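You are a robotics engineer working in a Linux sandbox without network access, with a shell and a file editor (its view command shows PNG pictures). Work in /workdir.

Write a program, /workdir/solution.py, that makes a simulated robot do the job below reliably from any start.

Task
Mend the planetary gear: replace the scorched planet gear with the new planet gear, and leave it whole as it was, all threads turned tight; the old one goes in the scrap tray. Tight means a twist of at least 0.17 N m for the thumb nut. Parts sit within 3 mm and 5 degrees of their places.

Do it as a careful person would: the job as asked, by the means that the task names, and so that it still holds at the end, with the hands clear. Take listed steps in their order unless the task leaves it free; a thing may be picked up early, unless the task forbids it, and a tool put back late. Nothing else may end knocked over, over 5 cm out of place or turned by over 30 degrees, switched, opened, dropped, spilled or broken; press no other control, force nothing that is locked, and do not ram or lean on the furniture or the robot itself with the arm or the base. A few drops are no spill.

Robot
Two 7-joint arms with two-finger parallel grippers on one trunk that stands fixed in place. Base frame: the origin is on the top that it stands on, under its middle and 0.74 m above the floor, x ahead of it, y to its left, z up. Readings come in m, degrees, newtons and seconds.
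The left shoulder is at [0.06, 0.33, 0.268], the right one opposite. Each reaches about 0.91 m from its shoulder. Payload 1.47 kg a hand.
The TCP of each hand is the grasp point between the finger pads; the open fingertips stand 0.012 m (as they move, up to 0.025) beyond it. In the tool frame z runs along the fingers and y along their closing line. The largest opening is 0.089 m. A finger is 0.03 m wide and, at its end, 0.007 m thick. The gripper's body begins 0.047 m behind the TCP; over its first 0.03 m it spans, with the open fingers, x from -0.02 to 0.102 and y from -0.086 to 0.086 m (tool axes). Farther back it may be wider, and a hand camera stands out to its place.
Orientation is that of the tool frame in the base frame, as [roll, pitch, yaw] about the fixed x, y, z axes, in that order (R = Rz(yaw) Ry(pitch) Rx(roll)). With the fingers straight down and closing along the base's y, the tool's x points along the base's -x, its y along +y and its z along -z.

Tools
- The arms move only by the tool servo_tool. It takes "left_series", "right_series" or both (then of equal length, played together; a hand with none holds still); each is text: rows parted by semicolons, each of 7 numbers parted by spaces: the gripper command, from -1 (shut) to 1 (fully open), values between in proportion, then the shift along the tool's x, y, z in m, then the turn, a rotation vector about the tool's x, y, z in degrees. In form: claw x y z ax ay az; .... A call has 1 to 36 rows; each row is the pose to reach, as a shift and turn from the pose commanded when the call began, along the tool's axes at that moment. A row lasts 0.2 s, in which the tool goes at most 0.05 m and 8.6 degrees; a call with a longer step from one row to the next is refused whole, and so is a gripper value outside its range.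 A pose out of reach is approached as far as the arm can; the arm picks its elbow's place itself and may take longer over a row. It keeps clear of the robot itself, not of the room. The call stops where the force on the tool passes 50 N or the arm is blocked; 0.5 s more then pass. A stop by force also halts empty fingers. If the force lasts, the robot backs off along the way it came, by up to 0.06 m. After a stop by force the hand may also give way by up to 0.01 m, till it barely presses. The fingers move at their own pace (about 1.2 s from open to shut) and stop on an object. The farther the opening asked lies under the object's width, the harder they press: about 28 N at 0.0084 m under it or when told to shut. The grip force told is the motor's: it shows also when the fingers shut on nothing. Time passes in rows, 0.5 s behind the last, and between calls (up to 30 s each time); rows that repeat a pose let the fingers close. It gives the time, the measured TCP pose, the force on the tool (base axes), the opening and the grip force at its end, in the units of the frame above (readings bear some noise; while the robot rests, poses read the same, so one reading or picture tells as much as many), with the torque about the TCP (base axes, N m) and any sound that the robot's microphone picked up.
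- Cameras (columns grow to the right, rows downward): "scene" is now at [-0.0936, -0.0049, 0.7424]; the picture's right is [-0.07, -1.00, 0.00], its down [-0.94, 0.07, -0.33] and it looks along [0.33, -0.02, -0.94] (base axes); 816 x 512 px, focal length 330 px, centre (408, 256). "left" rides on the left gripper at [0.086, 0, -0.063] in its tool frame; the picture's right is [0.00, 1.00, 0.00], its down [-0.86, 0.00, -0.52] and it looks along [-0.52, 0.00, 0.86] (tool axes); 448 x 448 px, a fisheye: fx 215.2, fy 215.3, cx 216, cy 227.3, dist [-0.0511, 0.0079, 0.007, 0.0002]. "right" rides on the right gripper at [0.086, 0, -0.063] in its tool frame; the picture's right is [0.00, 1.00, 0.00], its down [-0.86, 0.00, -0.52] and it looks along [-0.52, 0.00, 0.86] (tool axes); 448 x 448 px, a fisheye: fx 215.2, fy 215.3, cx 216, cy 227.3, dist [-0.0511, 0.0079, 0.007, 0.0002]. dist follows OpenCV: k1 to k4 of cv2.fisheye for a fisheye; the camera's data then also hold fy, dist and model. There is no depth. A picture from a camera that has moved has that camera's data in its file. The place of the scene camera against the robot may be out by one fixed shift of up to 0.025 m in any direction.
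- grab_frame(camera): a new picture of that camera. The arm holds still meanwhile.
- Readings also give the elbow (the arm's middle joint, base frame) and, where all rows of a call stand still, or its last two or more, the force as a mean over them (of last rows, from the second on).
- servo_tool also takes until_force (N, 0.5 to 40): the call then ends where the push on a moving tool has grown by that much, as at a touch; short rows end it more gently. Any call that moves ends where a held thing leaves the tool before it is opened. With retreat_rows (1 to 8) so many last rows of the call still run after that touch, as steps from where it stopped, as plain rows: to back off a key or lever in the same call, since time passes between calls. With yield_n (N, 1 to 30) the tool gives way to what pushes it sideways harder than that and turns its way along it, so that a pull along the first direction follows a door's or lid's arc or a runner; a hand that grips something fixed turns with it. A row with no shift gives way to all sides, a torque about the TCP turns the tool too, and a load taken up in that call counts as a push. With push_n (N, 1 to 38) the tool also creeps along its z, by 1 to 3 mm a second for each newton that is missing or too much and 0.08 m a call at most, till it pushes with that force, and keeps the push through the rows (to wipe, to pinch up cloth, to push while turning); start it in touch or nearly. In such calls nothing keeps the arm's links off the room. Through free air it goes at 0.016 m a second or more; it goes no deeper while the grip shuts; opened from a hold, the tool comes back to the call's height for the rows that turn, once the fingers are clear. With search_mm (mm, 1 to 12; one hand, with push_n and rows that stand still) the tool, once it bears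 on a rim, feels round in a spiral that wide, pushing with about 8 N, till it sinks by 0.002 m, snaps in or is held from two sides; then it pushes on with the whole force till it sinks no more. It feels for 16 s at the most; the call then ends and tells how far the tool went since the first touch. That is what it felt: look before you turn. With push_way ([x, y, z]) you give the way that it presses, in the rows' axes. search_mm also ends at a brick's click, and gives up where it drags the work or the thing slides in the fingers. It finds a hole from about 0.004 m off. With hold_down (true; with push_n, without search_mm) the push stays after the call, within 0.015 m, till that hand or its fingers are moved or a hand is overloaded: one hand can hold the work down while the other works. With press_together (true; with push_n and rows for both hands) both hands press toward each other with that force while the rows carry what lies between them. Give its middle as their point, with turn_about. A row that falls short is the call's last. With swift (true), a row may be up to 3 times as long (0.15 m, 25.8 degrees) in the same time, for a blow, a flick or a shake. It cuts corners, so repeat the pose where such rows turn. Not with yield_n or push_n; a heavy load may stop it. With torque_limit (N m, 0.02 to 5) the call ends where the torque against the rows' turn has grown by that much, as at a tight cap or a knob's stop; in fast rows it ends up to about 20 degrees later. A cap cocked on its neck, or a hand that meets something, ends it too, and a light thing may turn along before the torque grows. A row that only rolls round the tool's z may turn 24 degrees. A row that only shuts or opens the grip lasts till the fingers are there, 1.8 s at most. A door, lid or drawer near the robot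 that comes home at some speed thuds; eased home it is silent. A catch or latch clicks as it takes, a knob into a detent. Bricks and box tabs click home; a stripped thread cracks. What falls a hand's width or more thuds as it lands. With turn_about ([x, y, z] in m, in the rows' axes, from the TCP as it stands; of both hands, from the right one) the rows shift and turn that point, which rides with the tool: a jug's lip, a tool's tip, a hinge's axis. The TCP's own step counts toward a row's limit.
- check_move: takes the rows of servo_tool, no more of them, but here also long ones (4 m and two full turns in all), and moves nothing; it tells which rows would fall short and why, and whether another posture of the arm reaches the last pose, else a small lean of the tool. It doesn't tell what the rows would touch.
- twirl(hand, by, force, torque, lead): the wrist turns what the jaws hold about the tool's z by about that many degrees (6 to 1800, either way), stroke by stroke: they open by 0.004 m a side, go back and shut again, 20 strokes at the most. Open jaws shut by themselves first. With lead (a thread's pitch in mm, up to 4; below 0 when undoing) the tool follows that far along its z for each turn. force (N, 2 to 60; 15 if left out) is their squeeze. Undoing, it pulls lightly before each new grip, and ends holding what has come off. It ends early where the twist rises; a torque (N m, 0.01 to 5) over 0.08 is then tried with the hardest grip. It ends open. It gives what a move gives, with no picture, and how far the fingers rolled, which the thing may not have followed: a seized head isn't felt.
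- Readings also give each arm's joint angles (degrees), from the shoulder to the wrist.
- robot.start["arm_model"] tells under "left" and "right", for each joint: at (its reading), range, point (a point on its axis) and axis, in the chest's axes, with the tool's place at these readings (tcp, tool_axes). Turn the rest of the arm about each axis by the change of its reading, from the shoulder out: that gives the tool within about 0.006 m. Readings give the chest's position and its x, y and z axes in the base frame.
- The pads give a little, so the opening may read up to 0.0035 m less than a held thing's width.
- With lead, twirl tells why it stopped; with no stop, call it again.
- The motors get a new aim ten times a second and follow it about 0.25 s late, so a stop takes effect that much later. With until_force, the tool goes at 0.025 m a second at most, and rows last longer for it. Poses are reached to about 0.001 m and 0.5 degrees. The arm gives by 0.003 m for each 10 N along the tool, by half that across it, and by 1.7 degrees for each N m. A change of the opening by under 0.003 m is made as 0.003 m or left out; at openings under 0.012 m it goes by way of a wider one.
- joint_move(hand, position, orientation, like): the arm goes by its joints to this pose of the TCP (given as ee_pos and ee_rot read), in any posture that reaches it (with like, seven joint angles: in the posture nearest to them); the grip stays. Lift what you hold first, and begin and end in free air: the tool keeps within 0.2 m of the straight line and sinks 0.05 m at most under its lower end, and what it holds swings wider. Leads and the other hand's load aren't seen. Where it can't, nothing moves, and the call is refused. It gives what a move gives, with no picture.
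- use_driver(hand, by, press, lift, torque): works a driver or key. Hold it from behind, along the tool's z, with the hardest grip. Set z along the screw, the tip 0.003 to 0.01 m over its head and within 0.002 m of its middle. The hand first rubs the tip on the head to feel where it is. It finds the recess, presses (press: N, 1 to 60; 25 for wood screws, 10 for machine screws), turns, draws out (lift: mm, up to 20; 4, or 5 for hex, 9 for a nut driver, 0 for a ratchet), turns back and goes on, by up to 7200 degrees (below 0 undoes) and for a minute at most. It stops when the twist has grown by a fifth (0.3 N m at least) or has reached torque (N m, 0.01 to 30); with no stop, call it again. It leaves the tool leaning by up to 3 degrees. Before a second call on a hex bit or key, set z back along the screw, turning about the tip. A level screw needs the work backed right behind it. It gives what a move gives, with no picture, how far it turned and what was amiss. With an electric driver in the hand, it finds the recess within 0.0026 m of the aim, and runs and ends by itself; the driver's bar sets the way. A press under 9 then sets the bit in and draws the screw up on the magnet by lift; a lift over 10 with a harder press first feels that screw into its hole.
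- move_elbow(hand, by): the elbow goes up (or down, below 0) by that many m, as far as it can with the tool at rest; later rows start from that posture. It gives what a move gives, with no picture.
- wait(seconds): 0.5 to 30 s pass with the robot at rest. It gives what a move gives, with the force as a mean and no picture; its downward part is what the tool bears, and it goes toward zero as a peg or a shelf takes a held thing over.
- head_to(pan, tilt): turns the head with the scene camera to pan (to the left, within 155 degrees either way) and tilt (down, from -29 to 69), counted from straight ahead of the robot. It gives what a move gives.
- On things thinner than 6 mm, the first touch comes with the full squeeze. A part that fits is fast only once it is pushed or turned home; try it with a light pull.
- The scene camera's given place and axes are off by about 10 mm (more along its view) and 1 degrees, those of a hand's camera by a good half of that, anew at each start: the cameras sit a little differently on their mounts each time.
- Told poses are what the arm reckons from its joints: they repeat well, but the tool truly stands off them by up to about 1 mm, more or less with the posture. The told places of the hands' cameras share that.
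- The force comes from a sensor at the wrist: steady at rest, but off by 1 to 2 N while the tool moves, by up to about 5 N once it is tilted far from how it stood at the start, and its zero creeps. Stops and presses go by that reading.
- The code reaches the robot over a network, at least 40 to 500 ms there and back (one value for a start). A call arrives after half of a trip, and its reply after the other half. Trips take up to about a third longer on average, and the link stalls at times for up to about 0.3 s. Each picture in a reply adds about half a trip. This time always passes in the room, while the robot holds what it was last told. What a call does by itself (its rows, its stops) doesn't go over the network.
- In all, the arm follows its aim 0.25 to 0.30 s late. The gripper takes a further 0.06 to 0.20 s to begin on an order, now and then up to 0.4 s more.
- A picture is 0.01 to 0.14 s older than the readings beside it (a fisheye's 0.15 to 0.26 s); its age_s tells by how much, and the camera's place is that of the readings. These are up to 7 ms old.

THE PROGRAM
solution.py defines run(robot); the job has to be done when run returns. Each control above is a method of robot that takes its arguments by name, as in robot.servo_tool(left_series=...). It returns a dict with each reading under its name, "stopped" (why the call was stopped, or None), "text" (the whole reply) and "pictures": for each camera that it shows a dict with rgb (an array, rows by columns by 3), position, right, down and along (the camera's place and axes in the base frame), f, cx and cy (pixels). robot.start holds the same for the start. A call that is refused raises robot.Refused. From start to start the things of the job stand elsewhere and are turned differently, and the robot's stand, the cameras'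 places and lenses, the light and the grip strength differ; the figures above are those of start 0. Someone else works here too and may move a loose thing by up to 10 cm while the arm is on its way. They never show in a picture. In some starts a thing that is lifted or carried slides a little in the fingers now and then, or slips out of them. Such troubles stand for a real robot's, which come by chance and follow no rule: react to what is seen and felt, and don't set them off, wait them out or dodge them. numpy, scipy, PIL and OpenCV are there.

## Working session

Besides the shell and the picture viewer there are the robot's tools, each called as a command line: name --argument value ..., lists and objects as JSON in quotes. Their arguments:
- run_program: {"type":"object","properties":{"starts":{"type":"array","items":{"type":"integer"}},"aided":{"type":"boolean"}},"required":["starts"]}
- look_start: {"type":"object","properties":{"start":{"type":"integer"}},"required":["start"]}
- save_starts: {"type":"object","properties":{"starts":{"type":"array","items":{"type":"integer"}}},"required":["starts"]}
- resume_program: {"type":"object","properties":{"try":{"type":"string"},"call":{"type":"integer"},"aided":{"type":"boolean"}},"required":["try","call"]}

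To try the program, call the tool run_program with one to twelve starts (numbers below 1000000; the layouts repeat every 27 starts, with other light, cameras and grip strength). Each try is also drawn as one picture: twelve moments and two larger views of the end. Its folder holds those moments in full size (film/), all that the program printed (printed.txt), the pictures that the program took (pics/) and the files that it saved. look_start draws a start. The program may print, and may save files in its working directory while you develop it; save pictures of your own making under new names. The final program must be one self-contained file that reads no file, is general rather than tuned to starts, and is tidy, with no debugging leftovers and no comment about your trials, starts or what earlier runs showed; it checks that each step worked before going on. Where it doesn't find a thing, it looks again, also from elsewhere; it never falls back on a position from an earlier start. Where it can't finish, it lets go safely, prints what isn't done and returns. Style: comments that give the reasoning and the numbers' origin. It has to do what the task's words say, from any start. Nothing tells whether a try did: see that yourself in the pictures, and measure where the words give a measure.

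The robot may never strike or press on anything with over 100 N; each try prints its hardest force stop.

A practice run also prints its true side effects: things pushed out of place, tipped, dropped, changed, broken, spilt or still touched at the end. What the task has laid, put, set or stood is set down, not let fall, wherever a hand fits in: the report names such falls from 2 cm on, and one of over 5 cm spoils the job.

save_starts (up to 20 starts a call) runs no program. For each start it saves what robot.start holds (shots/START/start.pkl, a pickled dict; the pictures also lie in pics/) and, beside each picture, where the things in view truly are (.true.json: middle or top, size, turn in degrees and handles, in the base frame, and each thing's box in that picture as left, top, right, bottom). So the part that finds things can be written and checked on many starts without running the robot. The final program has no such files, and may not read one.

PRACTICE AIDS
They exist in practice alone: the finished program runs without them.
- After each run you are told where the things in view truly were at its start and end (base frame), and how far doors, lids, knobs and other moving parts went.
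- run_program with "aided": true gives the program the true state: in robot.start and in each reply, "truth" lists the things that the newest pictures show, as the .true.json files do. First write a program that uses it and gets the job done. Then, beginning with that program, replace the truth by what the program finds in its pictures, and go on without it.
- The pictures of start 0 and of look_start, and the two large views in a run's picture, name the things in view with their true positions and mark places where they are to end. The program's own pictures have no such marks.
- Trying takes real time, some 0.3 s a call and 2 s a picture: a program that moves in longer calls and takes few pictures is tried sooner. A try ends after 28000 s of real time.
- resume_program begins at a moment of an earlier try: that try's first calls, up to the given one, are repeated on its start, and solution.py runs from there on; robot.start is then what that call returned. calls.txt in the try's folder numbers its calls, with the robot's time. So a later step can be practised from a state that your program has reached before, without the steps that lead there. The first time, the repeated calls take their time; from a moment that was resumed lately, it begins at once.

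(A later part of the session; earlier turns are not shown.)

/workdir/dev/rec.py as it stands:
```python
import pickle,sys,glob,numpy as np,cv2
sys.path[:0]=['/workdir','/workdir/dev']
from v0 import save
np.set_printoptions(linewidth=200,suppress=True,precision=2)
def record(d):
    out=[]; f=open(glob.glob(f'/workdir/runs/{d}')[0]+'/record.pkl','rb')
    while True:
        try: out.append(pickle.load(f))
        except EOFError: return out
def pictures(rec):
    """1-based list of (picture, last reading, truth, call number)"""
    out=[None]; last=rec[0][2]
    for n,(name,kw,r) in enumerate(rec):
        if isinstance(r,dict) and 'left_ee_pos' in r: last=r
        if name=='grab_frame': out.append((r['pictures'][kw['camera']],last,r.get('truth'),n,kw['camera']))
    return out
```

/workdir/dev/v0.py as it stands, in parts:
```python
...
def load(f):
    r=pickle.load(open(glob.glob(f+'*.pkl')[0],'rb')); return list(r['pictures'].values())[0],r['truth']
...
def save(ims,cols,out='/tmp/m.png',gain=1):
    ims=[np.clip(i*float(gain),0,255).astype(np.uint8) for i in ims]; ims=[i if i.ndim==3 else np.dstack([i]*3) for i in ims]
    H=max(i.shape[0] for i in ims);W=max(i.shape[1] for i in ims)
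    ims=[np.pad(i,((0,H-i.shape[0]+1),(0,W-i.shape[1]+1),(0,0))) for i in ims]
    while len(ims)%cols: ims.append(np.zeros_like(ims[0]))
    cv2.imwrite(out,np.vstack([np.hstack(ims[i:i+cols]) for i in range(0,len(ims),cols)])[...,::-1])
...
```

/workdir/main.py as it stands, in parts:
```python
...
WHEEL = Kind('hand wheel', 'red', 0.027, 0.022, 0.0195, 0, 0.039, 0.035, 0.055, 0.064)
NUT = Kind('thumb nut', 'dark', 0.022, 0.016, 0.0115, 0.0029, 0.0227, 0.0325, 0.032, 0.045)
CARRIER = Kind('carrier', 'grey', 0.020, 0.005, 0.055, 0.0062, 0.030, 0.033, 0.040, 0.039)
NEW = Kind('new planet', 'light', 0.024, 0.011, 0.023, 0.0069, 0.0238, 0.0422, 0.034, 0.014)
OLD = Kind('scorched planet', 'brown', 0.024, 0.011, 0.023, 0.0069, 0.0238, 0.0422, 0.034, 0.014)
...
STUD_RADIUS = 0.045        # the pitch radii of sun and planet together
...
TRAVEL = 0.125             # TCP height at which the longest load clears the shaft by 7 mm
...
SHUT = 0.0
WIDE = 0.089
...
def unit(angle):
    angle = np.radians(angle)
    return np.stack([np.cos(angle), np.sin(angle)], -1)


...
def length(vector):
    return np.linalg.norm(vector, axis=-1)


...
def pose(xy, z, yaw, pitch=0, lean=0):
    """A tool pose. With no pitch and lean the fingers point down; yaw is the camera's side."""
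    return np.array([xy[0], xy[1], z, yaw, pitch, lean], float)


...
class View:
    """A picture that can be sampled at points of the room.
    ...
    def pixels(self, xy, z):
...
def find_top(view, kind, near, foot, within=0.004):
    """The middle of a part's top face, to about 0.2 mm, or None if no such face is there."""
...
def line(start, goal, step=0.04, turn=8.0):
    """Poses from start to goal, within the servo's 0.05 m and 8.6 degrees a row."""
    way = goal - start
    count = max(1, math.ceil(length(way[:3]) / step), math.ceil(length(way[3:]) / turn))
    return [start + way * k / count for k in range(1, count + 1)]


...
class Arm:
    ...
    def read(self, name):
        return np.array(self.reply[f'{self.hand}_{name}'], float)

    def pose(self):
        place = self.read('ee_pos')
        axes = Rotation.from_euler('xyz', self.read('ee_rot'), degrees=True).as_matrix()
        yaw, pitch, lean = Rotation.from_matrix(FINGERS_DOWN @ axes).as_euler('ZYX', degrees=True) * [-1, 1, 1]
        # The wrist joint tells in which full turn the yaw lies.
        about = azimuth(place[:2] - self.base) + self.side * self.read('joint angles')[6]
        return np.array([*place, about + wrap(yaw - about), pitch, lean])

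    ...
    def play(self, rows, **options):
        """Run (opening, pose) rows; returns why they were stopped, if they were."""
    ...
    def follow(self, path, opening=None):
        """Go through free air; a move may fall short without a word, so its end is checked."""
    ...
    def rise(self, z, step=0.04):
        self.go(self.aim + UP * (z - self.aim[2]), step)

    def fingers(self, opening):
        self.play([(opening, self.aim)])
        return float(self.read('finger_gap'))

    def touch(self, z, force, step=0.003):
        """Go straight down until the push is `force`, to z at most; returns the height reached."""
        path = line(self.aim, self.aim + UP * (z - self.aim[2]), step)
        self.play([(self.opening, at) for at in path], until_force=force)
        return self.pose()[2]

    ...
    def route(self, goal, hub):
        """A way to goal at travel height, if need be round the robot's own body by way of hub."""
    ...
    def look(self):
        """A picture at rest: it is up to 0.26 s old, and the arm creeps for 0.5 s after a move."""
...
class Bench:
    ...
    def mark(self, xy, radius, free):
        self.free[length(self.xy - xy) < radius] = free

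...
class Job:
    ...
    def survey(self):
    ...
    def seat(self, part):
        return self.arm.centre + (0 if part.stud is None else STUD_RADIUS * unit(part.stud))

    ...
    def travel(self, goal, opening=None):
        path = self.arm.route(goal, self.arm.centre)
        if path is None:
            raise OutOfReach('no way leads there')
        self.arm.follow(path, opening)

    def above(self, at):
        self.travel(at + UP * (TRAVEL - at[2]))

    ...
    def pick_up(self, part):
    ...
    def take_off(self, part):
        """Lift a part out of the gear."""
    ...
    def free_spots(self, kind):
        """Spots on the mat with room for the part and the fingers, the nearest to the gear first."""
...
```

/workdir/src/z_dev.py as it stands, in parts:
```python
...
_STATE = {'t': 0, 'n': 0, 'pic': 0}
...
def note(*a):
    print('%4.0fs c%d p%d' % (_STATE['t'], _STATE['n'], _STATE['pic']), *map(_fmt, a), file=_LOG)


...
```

View /tmp/m.png

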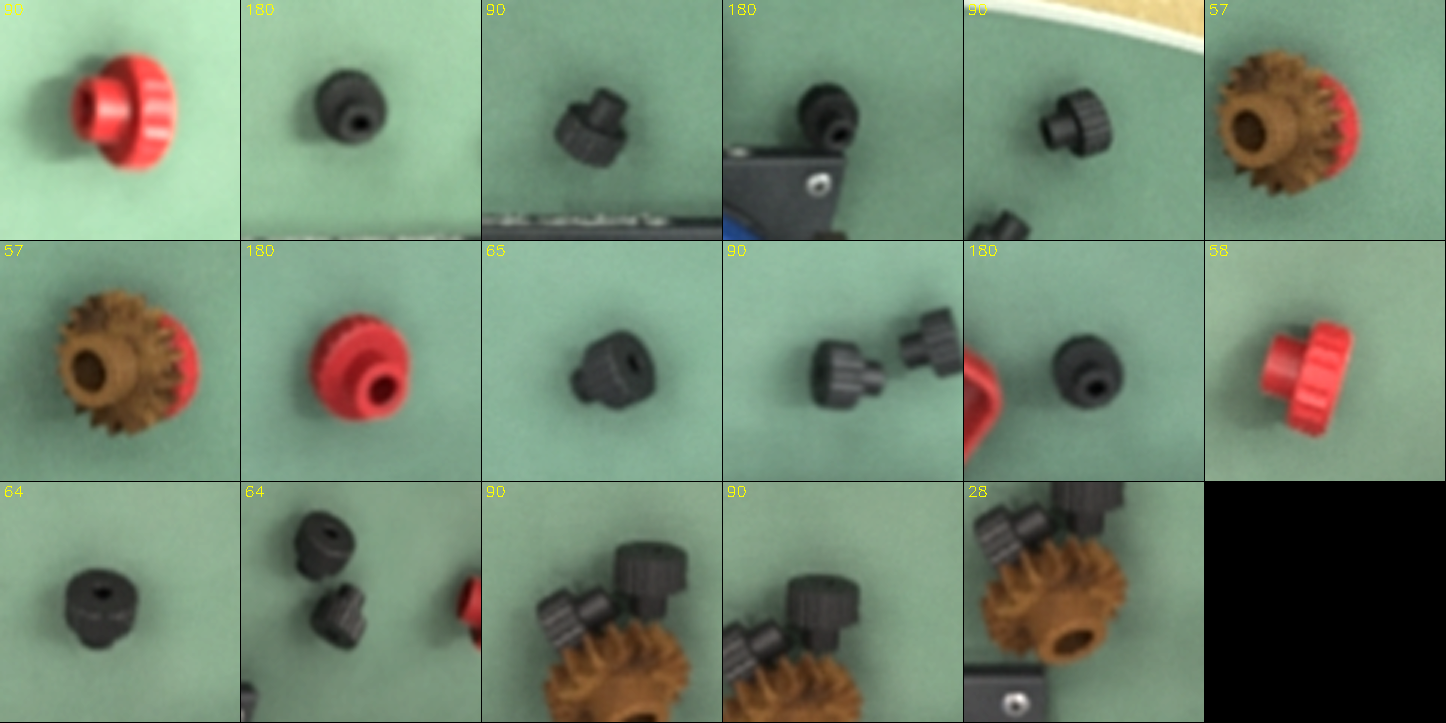

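```bash
cd /workdir && cat > dev/drop_test2.py <<'E'


def run(robot):
    job = Job(robot)
    job.survey()
    arm = job.arm
    rng = np.random.default_rng(int(abs(robot.start['pictures']['scene']['position'][0]) * 1e7) % 100000)
    note('MOUNT', ' '.join('%.6f' % v for v in [*arm.mount, *arm.centre, *arm.mat, *job.studs]), arm.hand)
    names = {WHEEL: 'hand wheel', NUT: 'thumb nut', CARRIER: 'planet carrier', OLD: 'scorched planet gear', NEW: 'planet gear'}

    def truth(part, near):
        others = [p.place if p.place is not None else job.seat(p) for p in job.parts if p is not part and p.kind is part.kind]
        ts = [t for t in arm.reply['truth'] if t['name'] == names[part.kind] and t['centre'][2] > 0
              and all(length(np.array(t['centre'][:2]) - o) > 0.004 for o in others)
              and not (part.kind is NEW and any(length(np.array(t['centre']) - [*(arm.centre + STUD_RADIUS * unit(s)), 0.026]) < 0.003 for s in job.studs[1:]))]
        return min(ts, key=lambda t: length(np.array(t['centre'][:2]) - near), default=None)

    def sample(part, xy, move):
        job.above(pose(xy - move * 3, TRAVEL, 0))
        arm.play([(SHUT if i < 1 else 0.07, arm.aim + np.array([*(move * (i + 1)), 0, 0, 0, 0])) for i in range(3)])
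        job.hold = None
        arm.fingers(WIDE)
        arm.rise(0.2)
        arm.look()
        arm.reply = robot.wait(seconds=2)
        t = truth(part, xy)
        if t is None:
            note('LOST', part.kind.name)
            return False
        first = _STATE['pic'] + 1
        c = np.array(t['centre'])
        for z, yaw in ((0.14, 0), (0.14, 80), (0.14, -80), (0.115, -40), (0.115, 40)):
            path = arm.route(pose(c + rng.normal(0, 0.005, 3), z + max(c[2] - 0.03, 0), yaw), arm.centre)
            if path is not None:
                arm.follow(path)
                arm.look()
        t = truth(part, c[:2]) or t
        note('SAMPLE', part.kind.name, '|', first, _STATE['pic'], '|', *[float(v) for v in t['centre']], t['tilt'], t['yaw'])
        part.place = np.array(t['centre'][:2])
        return t

    def regrab(part, t):
        c = np.array(t['centre'])
        if part.kind is CARRIER:
            found = [find_top(arm.look(), CARRIER, c[:2], c[2] - 0.01, 0.016)]
            if found[0] is None:
                return False
            c[:2] = found[0]
        opening = {WHEEL: 0.055, NUT: 0.038}.get(part.kind, 0.046)
        for yaw in (0, 60, -60):
            job.travel(pose(c, TRAVEL + 0.02, yaw), opening)
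            arm.touch(c[2] + 0.018, 3, 0.005)
            arm.rise(arm.aim[2] + 0.001)
            gap = arm.fingers(SHUT)
            note('regrab', gap, arm.pose()[2] - 0.025 - c[2])
            if gap > 0.011:
                arm.opening = 1e-6
                arm.play([(1e-6, at) for at in line(arm.aim, pose(arm.aim, TRAVEL, arm.aim[3]), 0.01)])
                if arm.read('finger_gap') > 0.011:
                    return True
                return False
            arm.fingers(opening)
            arm.rise(TRAVEL + 0.02)
        return False

    nuts = [job.nuts[k] for k in rng.permutation(3)]
    for part in [job.wheel, *nuts, job.carrier, job.old, job.new]:
        try:
            if part is job.new:
                job.pick_up(part)
            else:
                job.take_off(part)
            held = True
            for k in range(2):
                xy = job.seat(part) + rng.normal(0, 0.003, 2) if k == 0 else arm.centre + rng.uniform(0.04, 0.09) * unit(rng.uniform(-110, 110))
                t = sample(part, xy, np.zeros(2) if k == 0 else np.array([rng.uniform(-0.01, 0.01), 0]))
                held = t and regrab(part, t)
                if not held:
                    break
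            if held:
                spot = next(job.free_spots(CARRIER if part.kind is CARRIER else NEW))
                job.above(pose(spot, TRAVEL, 0))
                arm.touch(0.027, 2, 0.005)
                arm.fingers(0.06)
                job.bench.mark(spot, part.kind.radius + 0.005, False)
                part.place = spot
                arm.rise(TRAVEL)
        except Trouble as e:
            note('TROUBLE', part.kind.name, str(e))
            job.hold = None
            arm.fingers(0.05)
            arm.play([(0.05, at) for at in line(arm.aim, pose(arm.aim, 0.14, arm.aim[3]))])
E
cat main.py dev/drop_test2.py src/z_dev.py > solution.py
```

```text
(no output)
```

run_program --starts '[0,4,5,7,8,11,13,15,20,24]' --aided true

```text
start 0: the program ran to its end; ended at 1014 s after 705 calls; force stops 0; side effects: none; picture: runs/020_start0/film.png
truly, at the start (base frame, m): ring gear middle [0.145, -0.035, 0.022], turned -180.0 degrees; planet gear middle [0.1, -0.035, 0.026], turned -170.0 degrees; planet gear middle [0.168, -0.074, 0.026], turned -50.0 degrees; planet gear middle [0.268, 0.085, 0.012], turned 5.0 degrees; sun gear middle [0.145, -0.035, 0.045], turned -180.0 degrees; planet carrier middle [0.134, -0.035, 0.049], turned 90.0 degrees; thumb nut middle [0.1, -0.035, 0.056], turned 90.0 degrees; thumb nut middle [0.167, -0.074, 0.056], turned 90.0 degrees; thumb nut middle [0.168, 0.004, 0.056], turned 90.0 degrees; hand wheel middle [0.145, -0.035, 0.078], turned -180.0 degrees; scorched planet gear middle [0.167, 0.004, 0.026], turned 70.0 degrees; scrap top [0.22, 0.24, 0.004], turned 90.0 degrees; scrap tray middle [0.22, 0.24, 0.012], turned 90.0 degrees
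truly, at the end (base frame, m): ring gear middle [0.145, -0.034, 0.022], turned 180.0 degrees; planet gear middle [0.099, -0.035, 0.026], turned -172.0 degrees; bronze bush middle [0.168, -0.074, 0.026], turned 89.0 degrees; planet gear middle [0.168, -0.074, 0.026], turned -51.0 degrees; bronze bush middle [0.168, 0.004, 0.026], turned 93.0 degrees; planet gear middle [0.139, 0.014, 0.04], turned -173.0 degrees; sun gear middle [0.145, -0.035, 0.045], turned -177.0 degrees; planet carrier middle [0.119, -0.024, 0.04], turned 131.0 degrees; thumb nut middle [0.285, -0.034, 0.011], turned 152.0 degrees; thumb nut middle [0.145, 0.105, 0.011], turned 0.0 degrees; thumb nut middle [0.208, -0.175, 0.011], turned 89.0 degrees; hand wheel middle [0.162, -0.213, 0.014], turned -151.0 degrees; scorched planet gear middle [0.077, 0.105, 0.012], turned 15.0 degrees; scrap top [0.22, 0.24, 0.004], turned 90.0 degrees; scrap tray middle [0.22, 0.24, 0.012], turned 90.0 degrees; leaflet middle [-0.188, 0.008, 0.133], turned 89.0 degrees

start 4: the program ran to its end; ended at 767 s after 485 calls; force stops 2, the hardest at 51 N; side effects: none; picture: runs/020_start4/film.png
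truly, at the start (base frame, m): ring gear middle [0.155, 0.035, 0.022], turned 0.0 degrees; planet gear middle [0.2, 0.035, 0.026], turned 10.0 degrees; planet gear middle [0.133, 0.074, 0.026], turned 130.0 degrees; planet gear middle [0.097, -0.091, 0.012], turned -69.0 degrees; sun gear middle [0.155, 0.035, 0.045], turned 0.0 degrees; planet carrier middle [0.166, 0.035, 0.049], turned -90.0 degrees; thumb nut middle [0.2, 0.035, 0.056], turned -90.0 degrees; thumb nut middle [0.133, 0.074, 0.056], turned -90.0 degrees; thumb nut middle [0.132, -0.004, 0.056], turned -90.0 degrees; hand wheel middle [0.155, 0.035, 0.078], turned 0.0 degrees; scorched planet gear middle [0.132, -0.004, 0.026], turned -110.0 degrees; scrap top [0.104, -0.211, 0.004], turned -169.0 degrees; leaflet middle [0.436, 0.068, 0.133], turned -106.0 degrees; scrap tray middle [0.104, -0.211, 0.012], turned -169.0 degrees
truly, at the end (base frame, m):

start 5: the program ran to its end; ended at 952 s after 530 calls; force stops 0; side effects: none; picture: runs/020_start5/film.png
truly, at the start (base frame, m): ring gear middle [0.145, -0.085, 0.022], turned -180.0 degrees; planet gear middle [0.1, -0.085, 0.026], turned -170.0 degrees; planet gear middle [0.168, -0.124, 0.026], turned -50.0 degrees; planet gear middle [0.18, 0.079, 0.012], turned 97.0 degrees; sun gear middle [0.145, -0.085, 0.045], turned -180.0 degrees; planet carrier middle [0.134, -0.085, 0.049], turned 90.0 degrees; thumb nut middle [0.1, -0.085, 0.056], turned 90.0 degrees; thumb nut middle [0.167, -0.124, 0.056], turned 90.0 degrees; thumb nut middle [0.168, -0.046, 0.056], turned 90.0 degrees; hand wheel middle [0.145, -0.085, 0.078], turned -180.0 degrees; scorched planet gear middle [0.167, -0.046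, 0.026], turned 70.0 degrees; scrap top [0.22, 0.19, 0.004], turned 90.0 degrees; scrap tray middle [0.22, 0.19, 0.012], turned 90.0 degrees
truly, at the end (base frame, m): ring gear middle [0.144, -0.084, 0.022], turned 179.0 degrees; bronze bush middle [0.1, -0.085, 0.026], turned 90.0 degrees; planet gear middle [0.1, -0.085, 0.026], turned -172.0 degrees; bronze bush middle [0.167, -0.124, 0.026], turned 90.0 degrees; planet gear middle [0.167, -0.124, 0.026], turned -51.0 degrees; bronze bush middle [0.168, -0.046, 0.025], turned 92.0 degrees; planet gear middle [0.206, 0.044, 0.012], turned 74.0 degrees; sun gear middle [0.145, -0.085, 0.045], turned -179.0 degrees; planet carrier middle [0.14, -0.095, 0.048], turned 154.0 degrees; thumb nut middle [0.066, -0.002, 0.023], turned 128.0 degrees; thumb nut middle [0.109, -0.122, 0.023], turned -179.0 degrees; thumb nut middle [0.212, 0.113, 0.011], turned 152.0 degrees; hand wheel middle [0.289, -0.085, 0.014], turned -178.0 degrees; scorched planet gear middle [0.168, -0.046, 0.026], turned 70.0 degrees; scrap top [0.222, 0.193, 0.004], turned 90.0 degrees; scrap tray middle [0.222, 0.193, 0.012], turned 90.0 degrees

start 7: the program ran to its end; ended at 1139 s after 705 calls; force stops 0; side effects: pg nut0 is still touched; picture: runs/020_start7/film.png
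truly, at the start (base frame, m): ring gear middle [0.145, -0.035, 0.022], turned -180.0 degrees; planet gear middle [0.1, -0.035, 0.026], turned -170.0 degrees; planet gear middle [0.168, -0.074, 0.026], turned -50.0 degrees; planet gear middle [0.07, 0.156, 0.012], turned -170.0 degrees; sun gear middle [0.145, -0.035, 0.045], turned -180.0 degrees; planet carrier middle [0.134, -0.035, 0.049], turned 90.0 degrees; thumb nut middle [0.1, -0.035, 0.056], turned 90.0 degrees; thumb nut middle [0.167, -0.074, 0.056], turned 90.0 degrees; thumb nut middle [0.168, 0.004, 0.056], turned 90.0 degrees; hand wheel middle [0.145, -0.035, 0.078], turned -180.0 degrees; scorched planet gear middle [0.167, 0.004, 0.026], turned 70.0 degrees; scrap top [0.288, 0.141, 0.004], turned 57.0 degrees; scrap tray middle [0.288, 0.141, 0.012], turned 57.0 degrees
truly, at the end (base frame, m): ring gear middle [0.145, -0.035, 0.022], turned -173.0 degrees; planet gear middle [0.1, -0.035, 0.026], turned -151.0 degrees; bronze bush middle [0.168, -0.074, 0.026], turned 91.0 degrees; planet gear middle [0.168, -0.074, 0.026], turned -29.0 degrees; bronze bush middle [0.167, 0.004, 0.026], turned 92.0 degrees; planet gear middle [0.284, -0.035, 0.012], turned 134.0 degrees; sun gear middle [0.145, -0.035, 0.045], turned 159.0 degrees; planet carrier middle [0.157, -0.052, 0.061], turned 48.0 degrees; thumb nut middle [0.055, -0.036, 0.028], turned 38.0 degrees; thumb nut middle [0.34, -0.186, 0.011], turned -6.0 degrees; thumb nut middle [0.146, 0.102, 0.011], turned 13.0 degrees; hand wheel middle [0.116, -0.071, 0.033], turned 1.0 degrees; scorched planet gear middle [0.251, -0.091, 0.02], turned -45.0 degrees; scrap top [0.289, 0.137, 0.004], turned 57.0 degrees; scrap tray middle [0.289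, 0.137, 0.012], turned 57.0 degrees; adapter disc middle [0.29, 0.8, 0.007], turned 110.0 degrees

start 8: the program ran to its end; ended at 735 s after 474 calls; force stops 0; side effects: none; picture: runs/020_start8/film.png
truly, at the start (base frame, m): ring gear middle [0.155, 0.035, 0.022], turned 0.0 degrees; planet gear middle [0.2, 0.035, 0.026], turned 10.0 degrees; planet gear middle [0.132, 0.074, 0.026], turned 130.0 degrees; planet gear middle [0.182, -0.222, 0.012], turned 122.0 degrees; sun gear middle [0.155, 0.035, 0.045], turned 0.0 degrees; planet carrier middle [0.166, 0.035, 0.049], turned -90.0 degrees; thumb nut middle [0.2, 0.035, 0.056], turned -90.0 degrees; thumb nut middle [0.133, 0.074, 0.056], turned -90.0 degrees; thumb nut middle [0.132, -0.004, 0.056], turned -90.0 degrees; hand wheel middle [0.155, 0.035, 0.078], turned 0.0 degrees; scorched planet gear middle [0.133, -0.004, 0.026], turned -110.0 degrees; scrap top [0.015, -0.151, 0.004], turned 177.0 degrees; leaflet middle [0.368, 0.099, 0.133], turned -88.0 degrees
truly, at the end (base frame, m): ring gear middle [0.155, 0.035, 0.022], turned 1.0 degrees; bronze bush middle [0.2, 0.035, 0.026], turned -90.0 degrees; planet gear middle [0.2, 0.035, 0.026], turned 13.0 degrees; bronze bush middle [0.133, 0.074, 0.026], turned -89.0 degrees; planet gear middle [0.133, 0.074, 0.026], turned 134.0 degrees; planet gear middle [0.139, -0.008, 0.055], turned 131.0 degrees; sun gear middle [0.155, 0.035, 0.045], turned -5.0 degrees; planet carrier middle [0.125, 0.033, 0.064], turned -82.0 degrees; thumb nut middle [0.266, -0.064, 0.011], turned 15.0 degrees; thumb nut middle [0.102, 0.3, 0.011], turned 69.0 degrees; thumb nut middle [0.179, 0.068, 0.023], turned 88.0 degrees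; hand wheel middle [0.181, -0.003, 0.032], turned 23.0 degrees; scorched planet gear middle [0.132, -0.004, 0.026], turned -108.0 degrees; scrap top [0.015, -0.151, 0.004], turned 177.0 degrees; scrap tray middle [0.015, -0.151, 0.012], turned 177.0 degrees; leaflet middle [0.369, 0.099, 0.133], turned -88.0 degrees

start 11: the program ran to its end; ended at 1025 s after 690 calls; force stops 0; side effects: none; picture: runs/020_start11/film.png
truly, at the start (base frame, m): ring gear middle [0.155, 0.035, 0.022], turned 0.0 degrees; planet gear middle [0.2, 0.035, 0.026], turned 10.0 degrees; planet gear middle [0.133, 0.074, 0.026], turned 130.0 degrees; planet gear middle [0.158, -0.159, 0.012], turned -86.0 degrees; sun gear middle [0.155, 0.035, 0.045], turned 0.0 degrees; planet carrier middle [0.166, 0.035, 0.049], turned -90.0 degrees; thumb nut middle [0.2, 0.035, 0.056], turned -90.0 degrees; thumb nut middle [0.133, 0.074, 0.056], turned -90.0 degrees; thumb nut middle [0.132, -0.004, 0.056], turned -90.0 degrees; hand wheel middle [0.155, 0.035, 0.078], turned 0.0 degrees; scorched planet gear middle [0.132, -0.004, 0.026], turned -110.0 degrees; scrap top [0.007, -0.138, 0.004], turned -97.0 degrees; leaflet middle [0.467, -0.005, 0.133], turned -102.0 degrees
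truly, at the end (base frame, m): ring gear middle [0.155, 0.035, 0.022], turned 0.0 degrees; bronze bush middle [0.2, 0.035, 0.026], turned -90.0 degrees; planet gear middle [0.2, 0.035, 0.026], turned 10.0 degrees; planet gear middle [0.132, 0.073, 0.026], turned 129.0 degrees; bronze bush middle [0.132, -0.004, 0.026], turned -91.0 degrees; planet gear middle [0.207, -0.105, 0.012], turned 116.0 degrees; sun gear middle [0.155, 0.035, 0.045], turned 0.0 degrees; planet carrier middle [0.179, 0.064, 0.052], turned -72.0 degrees; thumb nut middle [0.296, 0.036, 0.011], turned -180.0 degrees; thumb nut middle [0.183, 0.069, 0.023], turned -74.0 degrees; thumb nut middle [0.204, 0.174, 0.01], turned 30.0 degrees; hand wheel middle [0.132, -0.089, 0.014], turned -57.0 degrees; scorched planet gear middle [0.107, -0.095, 0.027], turned 121.0 degrees; scrap top [0.007, -0.138, 0.004], turned -97.0 degrees; scrap tray middle [0.007, -0.138, 0.012], turned -97.0 degrees; leaflet middle [0.467, -0.005, 0.133], turned -102.0 degrees

start 13: the program ran to its end; ended at 871 s after 499 calls; force stops 0; side effects: none; picture: runs/020_start13/film.png
truly, at the start (base frame, m): ring gear middle [0.155, 0.035, 0.022], turned 0.0 degrees; planet gear middle [0.2, 0.035, 0.026], turned 10.0 degrees; planet gear middle [0.133, 0.074, 0.026], turned 130.0 degrees; planet gear middle [0.089, 0.176, 0.012], turned -176.0 degrees; sun gear middle [0.155, 0.035, 0.045], turned 0.0 degrees; planet carrier middle [0.166, 0.035, 0.049], turned -90.0 degrees; thumb nut middle [0.2, 0.035, 0.056], turned -90.0 degrees; thumb nut middle [0.133, 0.074, 0.056], turned -90.0 degrees; thumb nut middle [0.132, -0.004, 0.056], turned -90.0 degrees; hand wheel middle [0.155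, 0.035, 0.078], turned 0.0 degrees; scorched planet gear middle [0.132, -0.004, 0.026], turned -110.0 degrees; scrap top [0.116, -0.14, 0.004], turned 150.0 degrees; leaflet middle [0.463, 0.063, 0.133], turned -90.0 degrees; scrap tray middle [0.116, -0.14, 0.012], turned 150.0 degrees
truly, at the end (base frame, m): ring gear middle [0.155, 0.035, 0.022], turned 0.0 degrees; bronze bush middle [0.2, 0.035, 0.026], turned -90.0 degrees; planet gear middle [0.201, 0.035, 0.026], turned 10.0 degrees; bronze bush middle [0.132, 0.074, 0.026], turned -91.0 degrees; planet gear middle [0.133, 0.074, 0.026], turned 130.0 degrees; bronze bush middle [0.132, -0.004, 0.026], turned -89.0 degrees; planet gear middle [0.089, 0.176, 0.012], turned -176.0 degrees; sun gear middle [0.155, 0.035, 0.045], turned -1.0 degrees; planet carrier middle [0.18, 0.058, 0.059], turned -89.0 degrees; thumb nut middle [0.35, 0.24, 0.011], turned 49.0 degrees; thumb nut middle [0.113, 0.028, 0.023], turned -116.0 degrees; thumb nut middle [0.182, -0.002, 0.023], turned 3.0 degrees; hand wheel middle [0.187, 0.069, 0.029], turned -158.0 degrees; scorched planet gear middle [0.296, -1.577, 0.025], turned -92.0 degrees; scrap top [0.116, -0.14, 0.004], turned 150.0 degrees; scrap tray middle [0.116, -0.14, 0.012], turned 150.0 degrees
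CRASH Refused('1.56856 is not a number from -1.5 to 1.5')

start 15: the program ran to its end; ended at 752 s after 474 calls; force stops 0; side effects: none; picture: runs/020_start15/film.png
truly, at the start (base frame, m): ring gear middle [0.155, 0.035, 0.022], turned 0.0 degrees; planet gear middle [0.2, 0.035, 0.026], turned 10.0 degrees; planet gear middle [0.133, 0.074, 0.026], turned 130.0 degrees; planet gear middle [0.156, -0.159, 0.012], turned 120.0 degrees; sun gear middle [0.155, 0.035, 0.045], turned 0.0 degrees; planet carrier middle [0.166, 0.035, 0.049], turned -90.0 degrees; thumb nut middle [0.2, 0.035, 0.056], turned -90.0 degrees; thumb nut middle [0.133, 0.074, 0.056], turned -90.0 degrees; thumb nut middle [0.132, -0.004, 0.056], turned -90.0 degrees; hand wheel middle [0.155, 0.035, 0.078], turned 0.0 degrees; scorched planet gear middle [0.132, -0.004, 0.026], turned -110.0 degrees; scrap top [0.019, -0.173, 0.004], turned 43.0 degrees; leaflet middle [0.449, 0.026, 0.133], turned -90.0 degrees
truly, at the end (base frame, m): ring gear middle [0.155, 0.034, 0.022], turned 2.0 degrees; bronze bush middle [0.2, 0.035, 0.026], turned -90.0 degrees; planet gear middle [0.201, 0.035, 0.026], turned 16.0 degrees; bronze bush middle [0.133, 0.074, 0.026], turned -88.0 degrees; planet gear middle [0.133, 0.074, 0.026], turned 138.0 degrees; planet gear middle [0.143, -0.019, 0.051], turned 133.0 degrees; sun gear middle [0.155, 0.035, 0.045], turned -8.0 degrees; planet carrier middle [0.126, 0.029, 0.061], turned -80.0 degrees; thumb nut middle [0.185, 0.009, 0.035], turned 5.0 degrees; thumb nut middle [0.18, 0.067, 0.023], turned -71.0 degrees; thumb nut middle [0.092, -0.281, 0.011], turned -166.0 degrees; hand wheel middle [0.174, -0.011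, 0.032], turned 40.0 degrees; scorched planet gear middle [0.132, -0.004, 0.026], turned -103.0 degrees; scrap top [0.019, -0.173, 0.004], turned 43.0 degrees; scrap tray middle [0.019, -0.173, 0.012], turned 43.0 degrees; leaflet middle [0.449, 0.026, 0.133], turned -90.0 degrees

start 20: the program ran to its end; ended at 1087 s after 722 calls; force stops 1, the hardest at 50 N; side effects: none; picture: runs/020_start20/film.png
truly, at the start (base frame, m): ring gear middle [0.155, 0.035, 0.022], turned 0.0 degrees; planet gear middle [0.2, 0.035, 0.026], turned 10.0 degrees; planet gear middle [0.133, 0.074, 0.026], turned 130.0 degrees; planet gear middle [0.141, -0.095, 0.012], turned 67.0 degrees; sun gear middle [0.155, 0.035, 0.045], turned 0.0 degrees; planet carrier middle [0.166, 0.035, 0.049], turned -90.0 degrees; thumb nut middle [0.2, 0.035, 0.056], turned -90.0 degrees; thumb nut middle [0.133, 0.074, 0.056], turned -90.0 degrees; thumb nut middle [0.132, -0.004, 0.056], turned -90.0 degrees; hand wheel middle [0.155, 0.035, 0.078], turned 0.0 degrees; scorched planet gear middle [0.132, -0.004, 0.026], turned -110.0 degrees; scrap top [0.012, -0.157, 0.004], turned -68.0 degrees; leaflet middle [0.489, 0.1, 0.133], turned -96.0 degrees
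truly, at the end (base frame, m): ring gear middle [0.156, 0.034, 0.022], turned -3.0 degrees; bronze bush middle [0.2, 0.035, 0.026], turned -90.0 degrees; planet gear middle [0.2, 0.036, 0.026], turned -1.0 degrees; bronze bush middle [0.132, 0.074, 0.026], turned -92.0 degrees; planet gear middle [0.132, 0.074, 0.026], turned 120.0 degrees; bronze bush middle [0.132, -0.004, 0.026], turned -89.0 degrees; planet gear middle [0.165, -0.097, 0.012], turned 75.0 degrees; sun gear middle [0.155, 0.035, 0.045], turned 10.0 degrees; planet carrier middle [0.188, -0.038, 0.04], turned -138.0 degrees; thumb nut middle [0.294, 0.111, 0.011], turned 67.0 degrees; thumb nut middle [0.009, 0.06, 0.011], turned 102.0 degrees; thumb nut middle [0.215, -0.104, 0.011], turned -154.0 degrees; hand wheel middle [0.298, 0.028, 0.017], turned -136.0 degrees; scorched planet gear middle [0.119, 0.153, 0.012], turned -28.0 degrees; scrap top [0.012, -0.157, 0.004], turned -68.0 degrees; scrap tray middle [0.012, -0.157, 0.012], turned -68.0 degrees

start 24: the program ran to its end; ended at 899 s after 594 calls; force stops 0; side effects: none; picture: runs/020_start24/film.png
truly, at the start (base frame, m): ring gear middle [0.145, -0.035, 0.022], turned -180.0 degrees; planet gear middle [0.1, -0.035, 0.026], turned -170.0 degrees; planet gear middle [0.168, -0.074, 0.026], turned -50.0 degrees; planet gear middle [0.309, 0.117, 0.012], turned -142.0 degrees; sun gear middle [0.145, -0.035, 0.045], turned -180.0 degrees; planet carrier middle [0.134, -0.035, 0.049], turned 90.0 degrees; thumb nut middle [0.1, -0.035, 0.056], turned 90.0 degrees; thumb nut middle [0.167, -0.074, 0.056], turned 90.0 degrees; thumb nut middle [0.168, 0.004, 0.056], turned 90.0 degrees; hand wheel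 middle [0.145, -0.035, 0.078], turned -180.0 degrees; scorched planet gear middle [0.167, 0.004, 0.026], turned 70.0 degrees; scrap top [0.22, 0.24, 0.004], turned 90.0 degrees; scrap tray middle [0.22, 0.24, 0.012], turned 90.0 degrees
truly, at the end (base frame, m): ring gear middle [0.145, -0.034, 0.022], turned -179.0 degrees; bronze bush middle [0.1, -0.035, 0.026], turned 90.0 degrees; planet gear middle [0.1, -0.035, 0.026], turned -169.0 degrees; bronze bush middle [0.168, -0.074, 0.026], turned 90.0 degrees; planet gear middle [0.168, -0.074, 0.026], turned -47.0 degrees; bronze bush middle [0.167, 0.004, 0.026], turned 92.0 degrees; planet gear middle [0.144, 0.134, 0.012], turned -55.0 degrees; sun gear middle [0.146, -0.035, 0.045], turned 179.0 degrees; planet carrier middle [0.14, -0.045, 0.055], turned 149.0 degrees; thumb nut middle [0.285, -0.035, 0.011], turned -75.0 degrees; thumb nut middle [0.189, -0.04, 0.023], turned 92.0 degrees; thumb nut middle [0.198, -0.021, 0.023], turned 138.0 degrees; hand wheel middle [0.116, 0.003, 0.032], turned -95.0 degrees; scorched planet gear middle [0.167, 0.004, 0.026], turned 13.0 degrees; scrap top [0.22, 0.24, 0.004], turned 90.0 degrees; scrap tray middle [0.22, 0.24, 0.012], turned 90.0 degrees
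```

```bash
cd /workdir; cat > dev/samples.py <<'E'
import sys; sys.path.insert(0,'/workdir/dev')
from rec import *
def samples():
    out=[]
    for d in sorted(glob.glob('/workdir/runs/020_*')):
        P=None
        for l in open(d+'/log.txt'):
            if 'MOUNT' in l:
                v=l.split('MOUNT')[1].split(); hand=v[-1]; v=np.array(v[:-1],float)
                rec=record(d.split('/')[-1]); P=pictures(rec)
            if 'SAMPLE' in l:
                name,pics,t=l.split('SAMPLE ')[1].split(' | ')
                a,b=map(int,pics.split()); t=np.array(t.split(),float)
                out.append(dict(run=d.split('/')[-1],name=name,pics=[(P[i][0],P[i][1]) for i in range(a-1,b+1)],truth=P[b][2],t=t,mount=v[:6],centre=v[6:8],mat=v[8:10],studs=v[10:],hand=hand,start=rec[0][2]))
    return out
if __name__=='__main__':
    S=samples(); pickle.dump(S,open('/tmp/samples.pkl','wb'))
    import collections
    for name in sorted({s['name'] for s in S}):
        print(name,' '.join('(%d,%d,%d)'%(np.linalg.norm(s['t'][:2]-s['centre'])*1000,s['t'][2]*1000,s['t'][3]) for s in S if s['name']==name))
E
python dev/samples.py; grep -h 'regrab' runs/020_*/log.txt | awk '{printf "%s/%s ", $(NF-1),$NF}'; echo; grep -h 'TROUBLE\|LOST\|left the' runs/020_*/log.txt | cut -c1-110 | sed 's/^ *[0-9]*s c[0-9]* p[0-9]* //' | sort | uniq -c
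```

```text
carrier (28,39,116) (36,53,51) (33,59,50) (32,63,48) (12,64,0) (11,54,6) (11,48,0) (7,86,38) (27,64,51)
hand wheel (0,79,0) (178,14,180) (49,34,107) (154,20,90) (45,30,65) (5,85,24) (39,31,77) (2,85,16) (197,17,58) (44,34,141) (45,34,110) (0,79,0) (75,44,0) (199,17,58) (46,33,145) (66,49,98)
new planet (48,42,132) (59,54,92) (46,26,0) (139,12,0) (47,55,36) (42,44,11) (92,44,6) (47,61,5) (69,45,104) (48,51,4) (93,35,31) (45,36,5) (69,42,0) (46,55,33)
scorched planet (44,26,0) (66,42,0) (46,26,0) (73,42,0) (44,26,0) (101,25,41) (44,37,6) (45,26,0) (97,34,27)
thumb nut (45,62,0) (49,23,90) (44,62,0) (128,11,180) (154,11,90) (403,11,90) (191,10,64) (52,23,90) (42,23,180) (46,62,0) (115,10,64) (42,23,90) (222,11,90) (45,23,90) (168,11,90) (282,11,90) (322,11,180) (31,45,137) (40,23,90) (163,11,180) (62,41,169) (145,11,180) (109,11,90) (105,23,180) (67,41,180) (46,23,90) (45,62,0) (152,11,180) (54,25,39) (37,55,64) (48,23,90) (44,62,0) (166,11,180) (72,41,180) (209,11,90) (114,23,90) (51,23,90) (151,11,90) (52,23,90) (51,23,90) (200,10,64) (88,28,117) (184,11,180) (40,23,90) (270,11,180) (148,11,180)
0.0386/-0.0061 0.0000/0.0343 0.0000/0.0342 0.0000/0.0341 0.0226/-0.0031 0.0000/0.0143 0.0129/0.0077 0.0226/-0.0059 0.0125/0.0015 0.0277/-0.0058 0.0222/-0.0061 0.0238/0.0041 0.0230/0.0005 0.0441/0.0068 0.0000/0.0071 0.0000/0.0037 0.0000/0.0079 0.0000/0.0302 0.0000/0.0228 0.0270/-0.0045 0.0353/0.0030 0.0000/0.0141 0.0281/-0.0060 0.0000/0.0101 0.0125/0.0077 0.0000/0.0219 0.0000/0.0220 0.0000/0.0349 0.0228/-0.0063 0.0281/-0.0062 0.0057/0.0227 0.0236/0.0024 0.0232/0.0001 0.0239/0.0037 0.0239/0.0002 0.0000/0.0349 0.0000/0.0343 0.0000/0.0268 0.0000/0.0440 0.0000/0.0438 0.0000/0.0348 0.0273/-0.0057 0.0000/0.0421 0.0000/0.0252 0.0000/0.0207 0.0223/-0.0038 0.0000/0.0404 0.0000/0.0128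 0.0000/0.0118 0.0392/-0.0062 0.0000/0.0429 0.0000/0.0334 0.0000/0.0336 0.0000/0.0144 0.0000/0.0239 0.0000/0.0094 0.0000/0.0358 0.0000/0.0222 0.0000/0.0363 0.0000/0.0159 0.0000/0.0162 0.0405/-0.0054 0.0400/-0.0059 0.0228/-0.0055 0.0000/0.0134 0.0200/0.0048 0.0228/-0.0062 0.0267/0.0013 0.0120/0.0073 0.0120/0.0041 0.0056/0.0129 0.0056/0.0181 0.0237/0.0041 0.0000/0.0112 0.0000/0.0097 0.0377/-0.0049 0.0239/0.0037 0.0232/-0.0013 0.0000/0.0308 0.0000/0.0227 0.0000/0.0308 0.0000/0.0101 0.0000/0.0142 0.0000/0.0142 0.0228/-0.0056 0.0219/-0.0061 0.0000/0.0132 0.0000/0.0139 0.0000/0.0142 0.0000/0.0269 0.0000/0.0163 0.0000/0.0264 0.0000/0.0017 0.0237/-0.0061 0.0159/0.0098 0.0000/0.0302 0.0000/0.0286 0.0000/0.0299 0.0241/0.0044 0.0000/0.0201 0.0000/0.0224 0.0000/0.0221 0.0227/-0.0058 0.0227/-0.0063 0.0224/-0.0061 0.0389/-0.0059 0.0389/-0.0059 0.0000/0.0128 0.0000/0.0131 0.0000/0.0128 0.0000/0.0240 0.0000/0.0303 0.0000/0.0297 0.0000/0.0197 0.0000/0.0106 0.0000/0.0107 0.0236/-0.0001 0.0408/-0.0041 0.0367/0.0062 0.0000/0.0312 0.0000/0.0316 0.0000/0.0238 0.0219/-0.0062 0.0000/0.0440 0.0000/0.0104 0.0135/0.0085 0.0000/0.0362 0.0000/0.0107 0.0124/0.0075 0.0267/-0.0063 0.0000/0.0221 0.0000/0.0919 0.0000/0.0223 0.0000/0.0297 0.0240/0.0058 0.0000/-0.0047 0.0000/0.0012 0.0000/0.0012 0.0000/0.0193 0.0235/-0.0036 0.0232/0.0000 0.0000/0.0186 0.0000/0.0199 0.0000/-0.0066 0.0227/-0.0056 0.0000/0.0441 0.0000/0.0440 0.0000/0.0362 0.0000/0.0523 0.0000/0.0259 0.0000/0.0257 0.0273/0.0114 
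      1 LOST carrier
      1 LOST new planet
      1 LOST scorched planet
      1 STOPPED servo_tool stopped in row 1 (left hand): the held thing left the tool; the commanded po
      1 STOPPED servo_tool stopped in row 1 (right hand): the held thing left the tool; the commanded p
      2 STOPPED servo_tool stopped in row 3 (left hand): the held thing left the tool; the commanded po
      1 STOPPED servo_tool stopped in row 3 (right hand): the held thing left the tool; the commanded p
      1 STOPPED servo_tool stopped in row 8 (left hand): the held thing left the tool; the commanded po
      1 TROUBLE new planet the arm fell short of its aim
      3 TROUBLE scorched planet the fingers landed on something by the scorched planet
      2 TROUBLE thumb nut no way leads there
      1 TROUBLE thumb nut stopped in row 3 (left hand): the force on the tool passed its limit at 51 N 
```

```bash
cd /workdir && python - <<'E'
import sys; sys.path.insert(0,'dev')
from rec import *
import main as M
S=pickle.load(open('/tmp/samples.pkl','rb'))
ims=[]
for s in [s for s in S if s['name']=='thumb nut' and s['t'][2]>0.02 and s['t'][2]<0.06][::2][:10]:
    for pic,last in s['pics'][1:4]:
        v=M.View(pic,s['mount'])
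        u=v.pixels(s['t'][:2],s['t'][2])
        c=cv2.resize(cv2.getRectSubPix(pic['rgb'],(110,110),tuple(map(float,u))),None,fx=2.2,fy=2.2,interpolation=cv2.INTER_CUBIC)
        c=(255*(c/255.)**0.7).astype(np.uint8)
        cv2.putText(c,f"{s['t'][3]:.0f} z{s['t'][2]}",(3,14),0,0.5,(255,255,0)); ims.append(c)
save(ims[:24],6,gain=1.1)
E
```

```text
(no output)
```

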